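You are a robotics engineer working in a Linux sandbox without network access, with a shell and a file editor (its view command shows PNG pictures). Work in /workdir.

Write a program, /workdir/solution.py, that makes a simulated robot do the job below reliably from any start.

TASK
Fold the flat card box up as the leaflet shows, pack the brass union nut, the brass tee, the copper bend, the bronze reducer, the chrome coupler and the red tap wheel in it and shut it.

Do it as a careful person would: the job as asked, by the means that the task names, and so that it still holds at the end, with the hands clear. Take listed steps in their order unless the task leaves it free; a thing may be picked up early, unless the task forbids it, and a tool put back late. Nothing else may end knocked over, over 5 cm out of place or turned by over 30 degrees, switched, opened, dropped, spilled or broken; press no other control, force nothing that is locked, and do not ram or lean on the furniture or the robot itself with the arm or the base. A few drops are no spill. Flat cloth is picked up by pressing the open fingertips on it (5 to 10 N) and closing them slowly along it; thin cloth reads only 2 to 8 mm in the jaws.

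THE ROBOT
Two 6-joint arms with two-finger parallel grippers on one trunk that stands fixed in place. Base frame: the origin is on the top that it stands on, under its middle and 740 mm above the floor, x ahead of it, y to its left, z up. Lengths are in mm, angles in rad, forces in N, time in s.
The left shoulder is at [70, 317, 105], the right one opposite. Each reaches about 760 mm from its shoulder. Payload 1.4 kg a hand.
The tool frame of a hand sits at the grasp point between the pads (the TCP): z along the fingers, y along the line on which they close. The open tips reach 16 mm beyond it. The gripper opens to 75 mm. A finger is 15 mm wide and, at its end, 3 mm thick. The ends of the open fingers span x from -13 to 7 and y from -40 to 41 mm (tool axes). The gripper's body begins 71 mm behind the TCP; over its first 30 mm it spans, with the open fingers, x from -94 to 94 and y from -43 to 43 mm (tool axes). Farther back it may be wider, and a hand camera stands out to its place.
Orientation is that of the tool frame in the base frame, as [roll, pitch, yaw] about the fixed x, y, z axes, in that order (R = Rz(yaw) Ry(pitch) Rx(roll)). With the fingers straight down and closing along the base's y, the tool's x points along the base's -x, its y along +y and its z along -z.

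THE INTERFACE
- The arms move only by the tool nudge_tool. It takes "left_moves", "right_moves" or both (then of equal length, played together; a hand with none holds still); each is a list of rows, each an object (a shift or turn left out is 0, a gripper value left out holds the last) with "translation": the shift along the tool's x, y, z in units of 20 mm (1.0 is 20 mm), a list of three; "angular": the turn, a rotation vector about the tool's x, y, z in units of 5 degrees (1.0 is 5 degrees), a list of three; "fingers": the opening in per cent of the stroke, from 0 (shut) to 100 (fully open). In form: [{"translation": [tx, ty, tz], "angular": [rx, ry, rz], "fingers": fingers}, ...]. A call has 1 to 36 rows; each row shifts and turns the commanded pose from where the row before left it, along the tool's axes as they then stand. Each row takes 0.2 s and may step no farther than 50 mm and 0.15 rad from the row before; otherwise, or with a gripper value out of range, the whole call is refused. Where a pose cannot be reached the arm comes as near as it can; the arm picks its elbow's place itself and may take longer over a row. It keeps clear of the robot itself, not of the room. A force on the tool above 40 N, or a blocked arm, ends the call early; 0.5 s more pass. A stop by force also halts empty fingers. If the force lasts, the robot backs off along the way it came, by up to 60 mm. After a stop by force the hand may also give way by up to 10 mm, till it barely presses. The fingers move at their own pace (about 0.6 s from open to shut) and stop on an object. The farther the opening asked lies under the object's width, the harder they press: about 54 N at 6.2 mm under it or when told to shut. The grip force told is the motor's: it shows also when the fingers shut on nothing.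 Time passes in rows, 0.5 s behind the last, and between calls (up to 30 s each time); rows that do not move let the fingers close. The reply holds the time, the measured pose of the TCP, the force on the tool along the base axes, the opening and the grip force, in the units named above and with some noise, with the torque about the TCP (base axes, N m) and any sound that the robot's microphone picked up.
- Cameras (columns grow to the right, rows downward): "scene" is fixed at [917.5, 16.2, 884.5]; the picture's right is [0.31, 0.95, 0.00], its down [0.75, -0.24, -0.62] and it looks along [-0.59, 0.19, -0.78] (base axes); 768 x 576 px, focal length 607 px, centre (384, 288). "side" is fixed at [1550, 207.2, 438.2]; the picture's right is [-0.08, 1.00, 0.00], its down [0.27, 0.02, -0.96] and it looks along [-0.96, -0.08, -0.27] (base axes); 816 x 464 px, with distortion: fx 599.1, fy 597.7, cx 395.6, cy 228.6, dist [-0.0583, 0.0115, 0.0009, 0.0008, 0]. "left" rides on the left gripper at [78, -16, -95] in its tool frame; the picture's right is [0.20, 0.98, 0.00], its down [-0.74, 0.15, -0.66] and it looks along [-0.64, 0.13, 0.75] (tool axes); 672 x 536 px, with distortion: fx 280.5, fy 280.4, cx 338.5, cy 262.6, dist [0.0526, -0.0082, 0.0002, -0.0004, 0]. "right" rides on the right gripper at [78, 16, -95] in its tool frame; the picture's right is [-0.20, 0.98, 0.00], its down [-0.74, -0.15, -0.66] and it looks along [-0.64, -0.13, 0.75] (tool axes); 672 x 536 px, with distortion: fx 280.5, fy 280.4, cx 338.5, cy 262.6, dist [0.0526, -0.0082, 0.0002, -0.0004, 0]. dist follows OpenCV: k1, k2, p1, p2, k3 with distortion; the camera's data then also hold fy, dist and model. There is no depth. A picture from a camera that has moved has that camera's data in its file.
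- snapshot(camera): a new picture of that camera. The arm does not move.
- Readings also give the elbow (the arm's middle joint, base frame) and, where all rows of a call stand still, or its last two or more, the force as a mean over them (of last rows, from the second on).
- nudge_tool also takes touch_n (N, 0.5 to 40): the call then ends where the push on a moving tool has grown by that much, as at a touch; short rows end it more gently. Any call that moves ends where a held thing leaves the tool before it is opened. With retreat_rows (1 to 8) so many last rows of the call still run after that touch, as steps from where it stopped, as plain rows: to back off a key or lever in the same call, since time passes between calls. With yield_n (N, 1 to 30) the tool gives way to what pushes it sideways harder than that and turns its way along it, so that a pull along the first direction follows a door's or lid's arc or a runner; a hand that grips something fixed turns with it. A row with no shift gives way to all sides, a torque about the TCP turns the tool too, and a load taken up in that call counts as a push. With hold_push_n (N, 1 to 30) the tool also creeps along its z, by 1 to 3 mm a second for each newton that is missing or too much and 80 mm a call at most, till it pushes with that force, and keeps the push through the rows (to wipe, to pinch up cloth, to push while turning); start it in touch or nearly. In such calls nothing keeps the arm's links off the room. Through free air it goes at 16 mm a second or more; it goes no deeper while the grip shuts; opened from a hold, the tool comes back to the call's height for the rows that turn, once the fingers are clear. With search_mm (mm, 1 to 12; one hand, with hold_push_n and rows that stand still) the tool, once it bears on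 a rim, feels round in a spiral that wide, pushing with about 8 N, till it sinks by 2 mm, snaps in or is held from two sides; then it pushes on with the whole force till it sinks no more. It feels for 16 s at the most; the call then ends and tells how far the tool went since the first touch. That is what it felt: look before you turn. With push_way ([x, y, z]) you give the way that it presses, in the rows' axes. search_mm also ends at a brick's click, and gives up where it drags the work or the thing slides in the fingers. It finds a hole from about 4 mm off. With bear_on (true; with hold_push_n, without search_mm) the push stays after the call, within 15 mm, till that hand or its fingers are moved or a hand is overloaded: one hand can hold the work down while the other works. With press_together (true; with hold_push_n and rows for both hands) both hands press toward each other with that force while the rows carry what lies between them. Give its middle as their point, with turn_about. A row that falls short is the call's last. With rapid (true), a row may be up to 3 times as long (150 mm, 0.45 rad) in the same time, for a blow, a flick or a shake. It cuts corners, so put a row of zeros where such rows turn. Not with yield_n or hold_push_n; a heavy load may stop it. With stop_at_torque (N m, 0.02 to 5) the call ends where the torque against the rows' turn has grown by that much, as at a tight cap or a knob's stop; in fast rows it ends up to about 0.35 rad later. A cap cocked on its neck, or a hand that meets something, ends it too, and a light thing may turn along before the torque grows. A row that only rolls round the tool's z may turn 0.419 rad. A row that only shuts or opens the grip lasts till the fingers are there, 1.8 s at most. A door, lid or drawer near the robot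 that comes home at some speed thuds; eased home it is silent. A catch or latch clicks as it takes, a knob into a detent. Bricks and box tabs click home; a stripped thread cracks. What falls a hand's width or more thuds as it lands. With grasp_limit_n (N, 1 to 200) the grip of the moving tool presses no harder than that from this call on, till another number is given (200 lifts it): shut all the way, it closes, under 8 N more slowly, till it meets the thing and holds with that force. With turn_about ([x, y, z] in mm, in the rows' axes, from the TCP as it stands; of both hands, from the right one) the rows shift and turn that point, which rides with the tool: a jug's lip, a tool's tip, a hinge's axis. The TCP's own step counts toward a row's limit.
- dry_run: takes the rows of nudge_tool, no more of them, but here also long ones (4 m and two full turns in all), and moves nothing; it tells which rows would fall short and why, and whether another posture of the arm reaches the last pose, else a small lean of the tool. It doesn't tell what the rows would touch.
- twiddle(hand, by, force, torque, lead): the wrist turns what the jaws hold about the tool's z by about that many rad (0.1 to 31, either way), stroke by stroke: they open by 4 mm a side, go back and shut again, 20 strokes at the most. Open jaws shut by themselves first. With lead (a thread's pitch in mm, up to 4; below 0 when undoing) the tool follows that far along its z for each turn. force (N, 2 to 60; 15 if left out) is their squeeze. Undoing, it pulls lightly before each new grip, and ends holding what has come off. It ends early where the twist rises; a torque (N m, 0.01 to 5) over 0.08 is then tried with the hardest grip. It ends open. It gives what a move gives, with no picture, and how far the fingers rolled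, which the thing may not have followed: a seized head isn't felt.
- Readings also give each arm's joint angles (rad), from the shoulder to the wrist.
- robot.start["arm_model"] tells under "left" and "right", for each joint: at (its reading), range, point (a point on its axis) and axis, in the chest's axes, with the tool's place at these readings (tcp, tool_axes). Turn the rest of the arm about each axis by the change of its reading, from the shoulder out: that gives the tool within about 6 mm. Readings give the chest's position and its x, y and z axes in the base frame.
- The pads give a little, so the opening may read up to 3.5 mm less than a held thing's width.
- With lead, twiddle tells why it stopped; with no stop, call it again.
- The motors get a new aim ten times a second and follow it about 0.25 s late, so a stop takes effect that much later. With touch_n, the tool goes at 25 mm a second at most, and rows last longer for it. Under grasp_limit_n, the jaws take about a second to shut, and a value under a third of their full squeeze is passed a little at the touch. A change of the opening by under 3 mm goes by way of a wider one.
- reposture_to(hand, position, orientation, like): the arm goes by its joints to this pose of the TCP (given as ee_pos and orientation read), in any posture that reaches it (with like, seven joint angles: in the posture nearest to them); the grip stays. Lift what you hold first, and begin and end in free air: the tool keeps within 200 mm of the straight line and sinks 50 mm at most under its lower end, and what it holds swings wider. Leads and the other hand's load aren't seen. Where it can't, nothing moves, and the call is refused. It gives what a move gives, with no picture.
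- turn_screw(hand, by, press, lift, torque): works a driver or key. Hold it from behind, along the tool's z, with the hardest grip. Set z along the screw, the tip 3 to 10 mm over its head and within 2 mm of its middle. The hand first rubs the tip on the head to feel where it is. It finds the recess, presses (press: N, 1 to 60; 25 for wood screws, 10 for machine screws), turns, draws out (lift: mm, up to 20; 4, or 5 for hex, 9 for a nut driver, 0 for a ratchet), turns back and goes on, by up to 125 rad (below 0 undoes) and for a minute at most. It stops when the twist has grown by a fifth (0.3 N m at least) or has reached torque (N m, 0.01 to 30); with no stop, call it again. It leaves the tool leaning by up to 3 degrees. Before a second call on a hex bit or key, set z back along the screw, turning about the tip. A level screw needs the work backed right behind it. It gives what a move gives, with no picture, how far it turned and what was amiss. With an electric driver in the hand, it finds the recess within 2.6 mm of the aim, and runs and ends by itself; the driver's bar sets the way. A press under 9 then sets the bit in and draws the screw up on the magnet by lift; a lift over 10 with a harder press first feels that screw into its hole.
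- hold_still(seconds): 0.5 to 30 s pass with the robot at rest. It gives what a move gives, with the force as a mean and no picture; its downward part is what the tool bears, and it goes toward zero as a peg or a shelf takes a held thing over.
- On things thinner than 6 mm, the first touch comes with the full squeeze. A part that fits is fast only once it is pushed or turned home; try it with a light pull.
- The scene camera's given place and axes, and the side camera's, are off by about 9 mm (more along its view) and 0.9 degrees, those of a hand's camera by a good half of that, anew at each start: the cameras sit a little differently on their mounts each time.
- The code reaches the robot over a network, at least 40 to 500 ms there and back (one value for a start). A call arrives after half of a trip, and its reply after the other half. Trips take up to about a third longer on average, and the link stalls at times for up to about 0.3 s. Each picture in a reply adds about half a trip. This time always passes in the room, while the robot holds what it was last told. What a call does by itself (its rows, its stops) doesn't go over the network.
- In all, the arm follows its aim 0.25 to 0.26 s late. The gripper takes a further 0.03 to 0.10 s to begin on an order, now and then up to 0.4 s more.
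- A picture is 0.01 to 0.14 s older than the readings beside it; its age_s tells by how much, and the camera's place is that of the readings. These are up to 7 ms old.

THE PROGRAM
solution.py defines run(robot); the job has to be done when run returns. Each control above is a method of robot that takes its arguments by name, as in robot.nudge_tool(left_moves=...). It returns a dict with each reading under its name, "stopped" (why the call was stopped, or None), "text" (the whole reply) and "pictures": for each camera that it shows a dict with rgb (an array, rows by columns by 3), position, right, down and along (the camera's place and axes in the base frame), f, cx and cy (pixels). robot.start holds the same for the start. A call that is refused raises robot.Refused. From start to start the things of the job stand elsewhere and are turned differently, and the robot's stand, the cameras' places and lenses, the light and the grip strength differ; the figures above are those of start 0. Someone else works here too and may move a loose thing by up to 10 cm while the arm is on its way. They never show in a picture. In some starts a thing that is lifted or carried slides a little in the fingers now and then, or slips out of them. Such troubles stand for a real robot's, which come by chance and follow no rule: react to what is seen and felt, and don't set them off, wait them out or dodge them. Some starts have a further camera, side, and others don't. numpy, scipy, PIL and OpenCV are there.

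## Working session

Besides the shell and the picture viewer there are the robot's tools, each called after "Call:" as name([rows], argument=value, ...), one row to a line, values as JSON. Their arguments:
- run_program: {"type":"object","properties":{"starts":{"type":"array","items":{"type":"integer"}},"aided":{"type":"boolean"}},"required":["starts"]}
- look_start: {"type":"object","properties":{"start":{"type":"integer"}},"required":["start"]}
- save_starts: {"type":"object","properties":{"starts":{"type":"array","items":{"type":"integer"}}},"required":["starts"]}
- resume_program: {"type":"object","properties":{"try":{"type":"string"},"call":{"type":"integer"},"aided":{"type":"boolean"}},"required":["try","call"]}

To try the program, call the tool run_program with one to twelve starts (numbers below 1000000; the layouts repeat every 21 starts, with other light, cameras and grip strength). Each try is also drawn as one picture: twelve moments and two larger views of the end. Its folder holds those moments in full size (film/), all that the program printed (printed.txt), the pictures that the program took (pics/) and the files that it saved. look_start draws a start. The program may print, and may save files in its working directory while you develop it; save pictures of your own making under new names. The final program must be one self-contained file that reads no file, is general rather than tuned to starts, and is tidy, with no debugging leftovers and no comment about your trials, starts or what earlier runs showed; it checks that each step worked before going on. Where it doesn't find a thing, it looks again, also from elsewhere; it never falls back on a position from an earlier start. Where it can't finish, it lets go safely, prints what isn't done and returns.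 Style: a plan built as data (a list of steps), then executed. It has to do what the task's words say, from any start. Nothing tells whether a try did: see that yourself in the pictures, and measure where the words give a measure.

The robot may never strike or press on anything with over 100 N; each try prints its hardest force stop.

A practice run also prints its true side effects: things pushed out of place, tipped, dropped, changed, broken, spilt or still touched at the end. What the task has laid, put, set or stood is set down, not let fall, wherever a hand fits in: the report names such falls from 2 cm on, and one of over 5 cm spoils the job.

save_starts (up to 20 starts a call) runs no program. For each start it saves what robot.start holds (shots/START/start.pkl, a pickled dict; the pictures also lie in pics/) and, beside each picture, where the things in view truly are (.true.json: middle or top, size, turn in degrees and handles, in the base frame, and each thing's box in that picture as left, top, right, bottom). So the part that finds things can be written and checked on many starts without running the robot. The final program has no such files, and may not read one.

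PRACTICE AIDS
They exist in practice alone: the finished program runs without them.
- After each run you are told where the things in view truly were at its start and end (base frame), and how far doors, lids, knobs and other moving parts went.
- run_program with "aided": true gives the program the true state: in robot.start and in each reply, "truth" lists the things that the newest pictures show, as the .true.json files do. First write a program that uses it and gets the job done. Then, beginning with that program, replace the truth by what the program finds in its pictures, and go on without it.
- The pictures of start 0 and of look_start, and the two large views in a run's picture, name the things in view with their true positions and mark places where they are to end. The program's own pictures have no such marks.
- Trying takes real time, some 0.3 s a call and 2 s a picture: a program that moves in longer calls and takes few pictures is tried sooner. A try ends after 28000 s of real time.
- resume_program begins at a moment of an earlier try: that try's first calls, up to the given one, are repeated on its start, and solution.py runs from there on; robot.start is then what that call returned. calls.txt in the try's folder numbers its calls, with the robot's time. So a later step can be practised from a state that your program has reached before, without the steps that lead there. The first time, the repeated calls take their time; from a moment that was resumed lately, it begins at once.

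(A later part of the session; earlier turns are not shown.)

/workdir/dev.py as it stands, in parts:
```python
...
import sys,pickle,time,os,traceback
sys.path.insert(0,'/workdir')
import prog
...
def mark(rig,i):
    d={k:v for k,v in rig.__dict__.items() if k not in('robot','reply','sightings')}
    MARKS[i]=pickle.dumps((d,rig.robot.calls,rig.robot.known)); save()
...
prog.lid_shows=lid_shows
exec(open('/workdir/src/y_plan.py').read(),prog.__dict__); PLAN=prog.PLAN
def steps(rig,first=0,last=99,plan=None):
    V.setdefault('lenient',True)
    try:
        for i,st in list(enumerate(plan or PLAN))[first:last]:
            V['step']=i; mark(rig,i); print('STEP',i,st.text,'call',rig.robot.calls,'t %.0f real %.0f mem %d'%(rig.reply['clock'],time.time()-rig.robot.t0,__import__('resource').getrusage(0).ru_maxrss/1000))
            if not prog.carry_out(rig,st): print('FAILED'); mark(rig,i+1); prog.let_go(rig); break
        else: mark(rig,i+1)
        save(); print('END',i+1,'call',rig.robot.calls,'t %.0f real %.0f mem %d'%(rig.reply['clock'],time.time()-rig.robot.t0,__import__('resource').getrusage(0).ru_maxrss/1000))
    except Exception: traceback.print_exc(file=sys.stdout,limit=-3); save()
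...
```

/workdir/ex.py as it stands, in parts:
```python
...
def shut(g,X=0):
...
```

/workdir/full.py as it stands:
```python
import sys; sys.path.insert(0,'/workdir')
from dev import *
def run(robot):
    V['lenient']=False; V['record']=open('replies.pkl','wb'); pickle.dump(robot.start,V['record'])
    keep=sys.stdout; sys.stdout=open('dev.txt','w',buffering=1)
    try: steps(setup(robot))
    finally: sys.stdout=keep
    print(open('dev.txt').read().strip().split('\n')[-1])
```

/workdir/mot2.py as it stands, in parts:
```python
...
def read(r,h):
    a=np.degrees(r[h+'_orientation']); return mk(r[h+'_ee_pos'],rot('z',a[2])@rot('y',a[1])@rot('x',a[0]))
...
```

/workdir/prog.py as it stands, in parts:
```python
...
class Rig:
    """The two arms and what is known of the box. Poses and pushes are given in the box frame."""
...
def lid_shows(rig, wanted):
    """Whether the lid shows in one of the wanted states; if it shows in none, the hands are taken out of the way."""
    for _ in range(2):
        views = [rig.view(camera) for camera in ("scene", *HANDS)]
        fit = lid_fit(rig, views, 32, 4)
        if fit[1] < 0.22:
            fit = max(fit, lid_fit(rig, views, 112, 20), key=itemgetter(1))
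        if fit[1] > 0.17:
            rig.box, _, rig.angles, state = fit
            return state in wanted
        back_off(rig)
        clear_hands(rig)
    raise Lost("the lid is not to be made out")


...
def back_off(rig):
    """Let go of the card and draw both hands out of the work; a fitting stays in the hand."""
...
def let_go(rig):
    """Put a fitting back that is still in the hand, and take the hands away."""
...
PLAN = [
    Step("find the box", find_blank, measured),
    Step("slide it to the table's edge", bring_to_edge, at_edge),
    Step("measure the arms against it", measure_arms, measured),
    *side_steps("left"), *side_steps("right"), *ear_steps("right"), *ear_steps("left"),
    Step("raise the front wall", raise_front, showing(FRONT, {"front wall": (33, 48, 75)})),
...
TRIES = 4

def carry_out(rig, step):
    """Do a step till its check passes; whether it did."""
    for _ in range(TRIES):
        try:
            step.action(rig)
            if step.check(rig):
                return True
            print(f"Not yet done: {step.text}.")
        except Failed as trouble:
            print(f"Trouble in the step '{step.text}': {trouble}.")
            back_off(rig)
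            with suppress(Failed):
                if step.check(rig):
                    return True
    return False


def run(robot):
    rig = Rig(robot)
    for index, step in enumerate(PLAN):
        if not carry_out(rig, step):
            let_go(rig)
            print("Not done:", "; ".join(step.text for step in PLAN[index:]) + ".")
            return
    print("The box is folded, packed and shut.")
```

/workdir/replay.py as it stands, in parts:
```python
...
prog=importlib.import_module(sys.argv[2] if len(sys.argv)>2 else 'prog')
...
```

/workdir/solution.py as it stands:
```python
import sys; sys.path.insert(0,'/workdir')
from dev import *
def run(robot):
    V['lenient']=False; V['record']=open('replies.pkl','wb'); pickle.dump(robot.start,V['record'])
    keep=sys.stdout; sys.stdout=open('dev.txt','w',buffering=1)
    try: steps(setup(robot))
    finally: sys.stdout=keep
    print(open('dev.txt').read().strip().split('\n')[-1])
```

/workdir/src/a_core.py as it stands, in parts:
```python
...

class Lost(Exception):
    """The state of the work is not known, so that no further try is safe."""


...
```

```bash
cd /workdir; cat ed.py; cat > /tmp/e.py <<'EOF'
import sys; sys.path.insert(0,'/workdir')
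p='/workdir/src/y_plan.py'; s=open(p).read()
i=s.index('def carry_out')
s=s[:i]+'''def carry_out(rig, step):
    """Do a step till its check passes."""
    for _ in range(TRIES):
        try:
            step.action(rig)
            if step.check(rig):
                return
            print(f"Not yet done: {step.text}.")
        except Failed as trouble:
            print(f"Trouble in the step '{step.text}': {trouble}.")
            back_off(rig)
            with suppress(Failed):
                if step.check(rig):
                    return
    raise GiveUp(f"the step '{step.text}' does not work")


def run(robot):
    rig = Rig(robot)
    for index, step in enumerate(PLAN):
        try:
            carry_out(rig, step)
        except GiveUp as reason:
            let_go(rig)
            print(f"Stopped, as {reason}. Not done:", "; ".join(left.text for left in PLAN[index:]) + ".")
            return
    print("The box is folded, packed and shut.")
'''
open(p,'w').write(s)
p='/workdir/src/a_core.py'; s=open(p).read()
s=s.replace('''class Lost(Exception):
    """The state of the work is not known, so that no further try is safe."""''','''class GiveUp(Exception):
    """No further try is safe or of any use."""''')
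open(p,'w').write(s)
p='/workdir/src/l_shut.py'; s=open(p).read()
s=s.replace('raise Lost(','raise GiveUp(')
open(p,'w').write(s)
p='/workdir/dev.py'; s=open(p).read()
s=s.replace("""            if not prog.carry_out(rig,st): print('FAILED'); mark(rig,i+1); prog.let_go(rig); break""","""            try: prog.carry_out(rig,st)
            except GiveUp as e: print('FAILED',e); mark(rig,i+1); prog.let_go(rig); break""")
open(p,'w').write(s)
EOF
python3 /tmp/e.py; python3 build.py; grep -n "Lost" prog.py; python3 -m pyflakes prog.py 2>&1 | head; cat src/i_lid.py; cat replay.py; cat rr.py
```

```text
def sub(f,*pairs):
    s=open('/workdir/src/'+f).read()
    for a,b in zip(pairs[::2],pairs[1::2]):
        assert s.count(a)==1,(f,a,s.count(a)); s=s.replace(a,b)
    open('/workdir/src/'+f,'w').write(s)
def between(f,a,b,new):
    s=open('/workdir/src/'+f).read(); i=s.index(a); j=s.index(b,i) if b else len(s)
    open('/workdir/src/'+f,'w').write(s[:i]+new+s[j:])
python3.13: No module named pyflakes
# ---------------------------------------------------------------- creasing the lid

# Places of the box in the table frame, where the arms have room for the work and the tray is not in the way.
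SQUARE = planar(-60, 56, 0)
FOR_LEFT_WING = planar(-55, 45, -42)
FOR_SHUTTING = planar(-68, 118, -45)


def pinch_box(rig):
    """Take the locked front wall in the right hand."""
    if rig.pinching:
        return
    let_go_of_card(rig)
    for _ in range(3):
        above, from_aside = rig.box @ shift(z=58) @ PINCH, look_from(rig, "right corner")
        rig.travel("right", shift(z=58) @ PINCH, 36)
        if not locate(rig, [from_aside, rig.view("right")]):
            search_from_afar(rig)
        elif strides(above, rig.box @ shift(z=58) @ PINCH, 25, 0.2) < 1:
            break
    rig.move(step=15, right=[shift(z=55) @ PINCH, PINCH])
    rig.grip("right", 4)
    if not 6.5 < rig.width("right") < 12:
        raise Failed("the front wall is not between the jaws")
    rig.holder, rig.pinching = "right", True
    locate(rig, [])


def place_box(rig, place):
    """Slide the box by its front wall to a place in the table frame."""
    pinch_box(rig)
    for _ in range(3):
        move = inv(rig.box) @ rig.table @ place
        if strides(np.eye(4), move, 10, 0.07) < 1:
            return
        swept = np.vstack([apply(rig.box @ blend(np.eye(4), move, t), card_points(rig.angles)) for t in (0.3, 0.6, 1)])
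        if gap(rig.balls("left"), np.pad(swept, [(0, 0), (0, 1)])) < 25:
            park(rig, "left", 62)
        before, goal = rig.at("right"), move @ grasp_on_box(rig)
        rig.move(step=14, angle=0.08, right=[(goal, -UP), (goal, -5 * UP)])
        moved = rig.at("right") @ inv(before)
        rig.box = rig.box @ planar(*moved[:2, 3], yaw_of(moved))
        locate(rig, [rig.view(hand) for hand in HANDS])
    raise Failed("the box does not slide to its place")


def grasp_on_box(rig):
    """The pose of the pinching hand, wherever along the wall it has come to be."""
    return pose([rig.at("right")[0, 3], *PINCH[1:3, 3]], PINCH[:3, :3])


def edgewise(point, way, flip):
    """The pose in which the jaws pinch the flat blank at that point, the fingers pointing toward way."""
    return pose([*point, CARD / 2], pointing(compass(way), flip * compass(way - 90)))


def lift_lid(rig, edge, top):
    """Tip the box so that a finger gets under that point of the lid's edge, then swing the lid up by it."""
    opening = 70

    def lid(angle):
        return panel_poses({"back wall": angle})["lid"]

    def tipped(angle):
        return about([0, -70.7, 0], turn("x", angle))

    R = (lid(55) @ edgewise(edge, -110, 1))[:3, :3]

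    def stage(angle, force=0, tip=0):
        T = tipped(tip) @ lid(angle)
        inward = R[:, 2] if angle < 55 else -T[:3, 1]
        return pose(apply(T, [*edge, 0]) + 27 * inward + lid(55)[:3, 2] * opening / 2, R), force * T[:3, 2]

    place_box(rig, SQUARE)
    start, grasp, bracing = stage(0, tip=15)[0], grasp_on_box(rig), np.array([0, 2.5, -5])
    rig.travel("left", shift(0, 30, 40) @ start @ shift(z=-30), opening)
    rig.move(step=10, angle=0.06, right=tipped(15) @ grasp)
    rig.move(step=15, left=[shift(0, 30, 20) @ start @ shift(z=-30), shift(0, 8, -6) @ start])
    rig.move(step=8, angle=0.06, right=[(tipped(7.5) @ grasp, bracing), (grasp, bracing)],
             left=[stage(14, 2, 7.5), stage(28, 2.3)])
    rig.move(step=15, left=[stage(angle, 2.3) for angle in (40, 55, 70, top - 10, top)])
    rig.wait(1.5)
    rig.move(step=20, left=[stage(top - 14, 1), stage(56), stage(0.38 * top), stage(0.38 * top)[0] @ shift(z=-55)],
             right=[(grasp, bracing), (grasp, -5 * UP)])


def roll_tab(rig, name, grasp, lead, lowered, top, rest):
    """Pinch a wing or the flap of the raised lid and roll it over; the lid is led down to make room."""
    raised = rig.angles["back wall"]

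    def stage(angle, wall=None):
        wall = np.interp(angle, [lead, 100], [raised, lowered]) if wall is None else wall
        return panel_poses({"back wall": wall, name: angle})[name] @ grasp

    first = max(lead, rig.angles.get(name, 0))
    rig.travel("left", stage(first, raised) @ shift(z=-48), 62)
    rig.move(step=15, left=stage(first, raised))
    rig.grip("left", 0)
    if rig.width("left") < 0.8:
        raise Failed(f"the {name} is not between the jaws")
    rig.move(angle=0.11, left=[stage(angle) for angle in np.linspace(first, top, 10)])
    rig.wait(2.5)
    rig.move(angle=0.14, left=[stage(angle) for angle in np.linspace(top, rest, 5)])
    rig.grip("left", 26)
    rig.move(left=stage(rest) @ shift(z=-52))


def crease_wing(rig, side):
    s = SIGN[side]
    place_box(rig, SQUARE if s > 0 else FOR_LEFT_WING)
    roll_tab(rig, side + " wing", edgewise((108 * s, 205), -90 - 40 * s, s), 10 if s > 0 else 18, 32, 140, 80)


def crease_flap(rig):
    place_box(rig, SQUARE)
    roll_tab(rig, "flap", edgewise((32, 257), -121, 1), 17, 12, 118, 64)


def press_wing(rig, side):
    """Stand one finger on the lid and draw the wing nearly flat with the other, so that it stays upright."""
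    way = 90 - 90 * SIGN[side]

    def astride(opening, height=4.2, force=0):
        inner_tip = np.array([42 * SIGN[side], 185, height])
        return pose(inner_tip + rays(way, 20)[0] * opening / 2, leaning(-90, way, 20)), -force * UP

    place_box(rig, SQUARE)
    rig.travel("left", astride(75, 105)[0], 75)
    rig.move(step=15, left=[astride(75, 15), astride(75), astride(75, force=15)])
    rig.move(step=3.5, grip={"left": (75, 17)}, left=astride(17, force=17))
    rig.wait(1.5)
    rig.move(step=5, grip={"left": (17, 65)}, left=astride(65, force=10))
    rig.move(left=[astride(65), astride(65, 105)])
"run prog on the recorded replies of a run, as far as its calls agree"
import sys,pickle,glob,time,resource,importlib
prog=importlib.import_module(sys.argv[2] if len(sys.argv)>2 else 'prog')
f=open(sorted(glob.glob('/workdir/runs/'+sys.argv[1]+'*/replies.pkl'),key=len)[0],'rb')
class Robot:
    class Refused(Exception): pass
    start=pickle.load(f); n=0; same=0
    def __getattr__(s,name):
        def call(**k):
            n,k0,r=pickle.load(f); Robot.n+=1; Robot.same+=k==k0
            if n!=name or k.get('camera')!=k0.get('camera'): print('calls part at',Robot.n,name,n,'same',Robot.same); sys.exit()
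            return r
        return call
t=time.time(); prog.run(Robot()); print('calls',Robot.n,'same',Robot.same,'%.0f s'%(time.time()-t),resource.getrusage(0).ru_maxrss//1000,'MB')
"hand records of a run between two calls"
import pickle,numpy as np,sys,glob
from prog import *
np.set_printoptions(precision=1,suppress=True)
L,R=pickle.load(open(sorted(glob.glob('/workdir/runs/'+sys.argv[1]+'*/log.pkl'),key=len)[0],'rb'))
lo,hi=(int(sys.argv[2]),int(sys.argv[3])) if len(sys.argv)>3 else (0,9999)
for r in R:
    if lo<=r['call']<=hi: print(r['call'],r['h'][0],r['at'][:3,3],r['aim'][:3,3],r['push'],r['F'],'w%.1f'%r['w'],'t%.0f'%r['t'])
```

```bash
cd /workdir; python3 rr.py 082_start1023 236 288 | cut -c1-200
```

```text
237 r [  -9.6 -150.   117.4] [ -10.1 -149.6  116.8] [0. 0. 0.] [-4.   2.1 -1. ] w43.9 t448
238 r [ -10.7 -147.9   64.2] [ -10.1 -149.6   66.8] [0. 0. 0.] [-2.2  1.5 -0.5] w43.9 t450
239 r [ -9.7 -57.1  47.5] [-10.1 -49.1  39.5] [-0.  1. -9.] [-0.  -4.2 10.9] w43.9 t456
240 r [-10.8 -51.7  54. ] [-10.1 -49.2  52.8] [-0.  1.  0.] [ 0.4 -1.1  1. ] w47.9 t458
241 r [-11.  -55.6  53.8] [-10.1 -52.3  51.2] [-0.  1.  0.] [-2.9  0.7  0.6] w41.0 t459
242 r [ -9.7 -53.1  34.7] [-10.1 -50.8  40.2] [-0.  1. -9.] [-0.  -2.3  7.2] w41.0 t461
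243 r [-10.2 -56.1  31.4] [-10.1 -53.2  35.6] [ -0.   1. -17.] [ 0.2 -1.6 16.1] w37.8 t463
245 r [-11.1 -49.8  40.7] [-10.1 -49.2  52.8] [-0.  1.  0.] [-3.3  3.7 -4.6] w52.6 t468
246 r [-10.8 -49.9  42.5] [-10.1 -52.3  51.2] [-0.  1.  0.] [ 0.1  1.7 -3.2] w52.6 t469
247 r [ -9.5 -52.9  22.1] [-10.1 -50.8  40.2] [-0.  1. -9.] [ 0.9 -1.8  2.5] w47.2 t471
248 r [ -9.5 -56.6   6.3] [-10.1 -53.2  35.6] [ -0.   1. -20.] [ 0.8  0.  11. ] w41.8 t474
250 r [-10.2 -55.4  -2.6] [-10.1 -58.1  11.3] [ -0.   1. -10.] [ 3.  -0.3  7.8] w37.8 t479
251 r [-11.5 -45.7  45.9] [-10.1 -49.2  52.8] [-0.  1.  0.] [-4.6  5.3 -3.6] w50.0 t482
252 r [-11.3 -46.1  45.7] [-10.1 -52.3  51.2] [-0.  1.  0.] [-3.1  3.5 -2.3] w49.7 t483
253 r [ -9.8 -54.1  16.6] [-10.1 -50.8  40.2] [-0.  1. -9.] [ 2.5 -2.1  0.7] w43.6 t485
254 r [-10.2 -56.4  -0.3] [-10.1 -53.2  35.6] [ -0.   1. -23.] [-0.4  1.   9.6] w41.8 t488
256 r [ -9.5 -56.3  -1.5] [-10.1 -58.1  11.3] [ -0.   1. -10.] [2.3 0.5 9.7] w40.3 t493
257 r [ -8.3 -51.3  49.2] [-10.1 -49.2  52.8] [-0.  1.  0.] [-3.4  1.  -1.9] w47.9 t496
258 r [ -8.  -52.   49.4] [-10.1 -52.3  51.2] [-0.  1.  0.] [-1.   1.   0.6] w46.8 t498
259 r [ -8.4 -56.8  16.9] [-10.1 -50.8  40.2] [-0.  1. -9.] [ 2.7 -2.4  0.7] w46.4 t500
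260 r [ -8.  -66.4   0.3] [-10.1 -53.2  35.6] [ -0.   1. -26.] [-2.1  0.4 12.7] w45.4 t502
262 r [ -7.  -69.2  -2.6] [-10.1 -58.1  11.3] [ -0.   1. -10.] [ 2.9 -3.4  9.4] w43.9 t507
263 r [ -7.9 -51.3  49. ] [-10.1 -49.2  52.8] [-0.  1.  0.] [-2.3  2.  -3.1] w48.2 t511
264 r [ -7.8 -52.6  49. ] [-10.1 -52.3  51.2] [-0.  1.  0.] [-2.9  1.5  0.2] w47.2 t512
265 r [ -8.  -56.8  15.6] [-10.1 -50.8  40.2] [-0.  1. -9.] [ 2.2 -2.1  0. ] w46.8 t514
266 r [ -6.6 -67.7  -2.8] [-10.1 -53.2  35.6] [ -0.   1. -26.] [ 0.5 -0.7 13.2] w43.6 t516
268 r [ -5.6 -66.2  -2. ] [-10.1 -58.1  11.3] [ -0.   1. -10.] [ 3.7 -3.2 10.5] w43.2 t522
269 l [ -3.3 100.6   6. ] [ -2.8 107.   -2.6] [0. 0. 0.] [1.7 5.  7.8] w0.0 t524
270 l [ -2.9 133.6 102.8] [ -3.2 134.  100. ] [0. 0. 0.] [-0.1  0.3 -0.3] w0.0 t527
271 r [ -8.  -67.   -3.7] [ -6.8 -65.8  -3.1] [0. 0. 0.] [-1.6  1.   2.7] w59.4 t528
272 r [ -7.1 -79.3  98.4] [ -6.6 -77.8  99.9] [0. 0. 0.] [-0.4  1.  -0.9] w59.0 t531
273 l [ 1.  96.6 64.9] [ 0.  94.9 68. ] [0. 0. 0.] [-0.5  0.4  0.7] w0.0 t532
276 l [ -2.5 105.8  -2.3] [ 0. 95.  3.] [  0.   0. -20.] [-1.5  3.1 25.3] w0.0 t536
277 r [ -10.7 -113.9   90.9] [ -10.1 -111.9   93.1] [0. 0. 0.] [ 0.  -1.2  1.7] w44.3 t538
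278 r [  -7.1 -113.1   43.3] [ -10.1 -111.9   43.1] [0. 0. 0.] [-3.7  3.5 -1.2] w44.3 t540
279 r [ -7.9 -47.9  38.8] [-10.1 -49.1  39.5] [-0.  1. -9.] [ 2.2 -3.1  7.9] w44.3 t545
280 r [ -8.6 -52.5  50.8] [-10.1 -49.2  52.8] [-0.  1.  0.] [-1.2 -0.6 -1.2] w48.2 t548
281 r [ -9.3 -54.1  51.8] [-10.1 -52.3  51.2] [-0.  1.  0.] [-3.7  1.  -0.2] w41.8 t548
282 r [ -8.7 -50.9  22.4] [-10.1 -50.8  40.2] [-0.  1. -9.] [ 2.8 -1.8  1.9] w40.7 t551
283 r [ -9.5 -59.4   0.8] [-10.1 -53.2  35.6] [ -0.   1. -17.] [0.3 0.8 5.9] w23.4 t553
285 r [ -8.9 -59.1  -0.2] [-10.1 -58.1  11.3] [ -0.   1. -10.] [ 4.1 -1.1 10.7] w23.0 t558
286 r [ -9.  -55.5   3.5] [-10.1 -57.2   5.9] [-0.  1. -5.] [ 2.2 -2.5  6.1] w29.2 t559
287 r [ -9.2 -65.1   2.9] [-10.1 -62.7   5.6] [-0.  1. -8.] [-0.4  1.1  6.6] w10.4 t561
```

```bash
cd /workdir; timeout 500 python3 replay.py 082_start1012; cp full.py solution.py; cp prog.py prog_083.py
```

```text
calls part at 56 snapshot nudge_tool same 41
```

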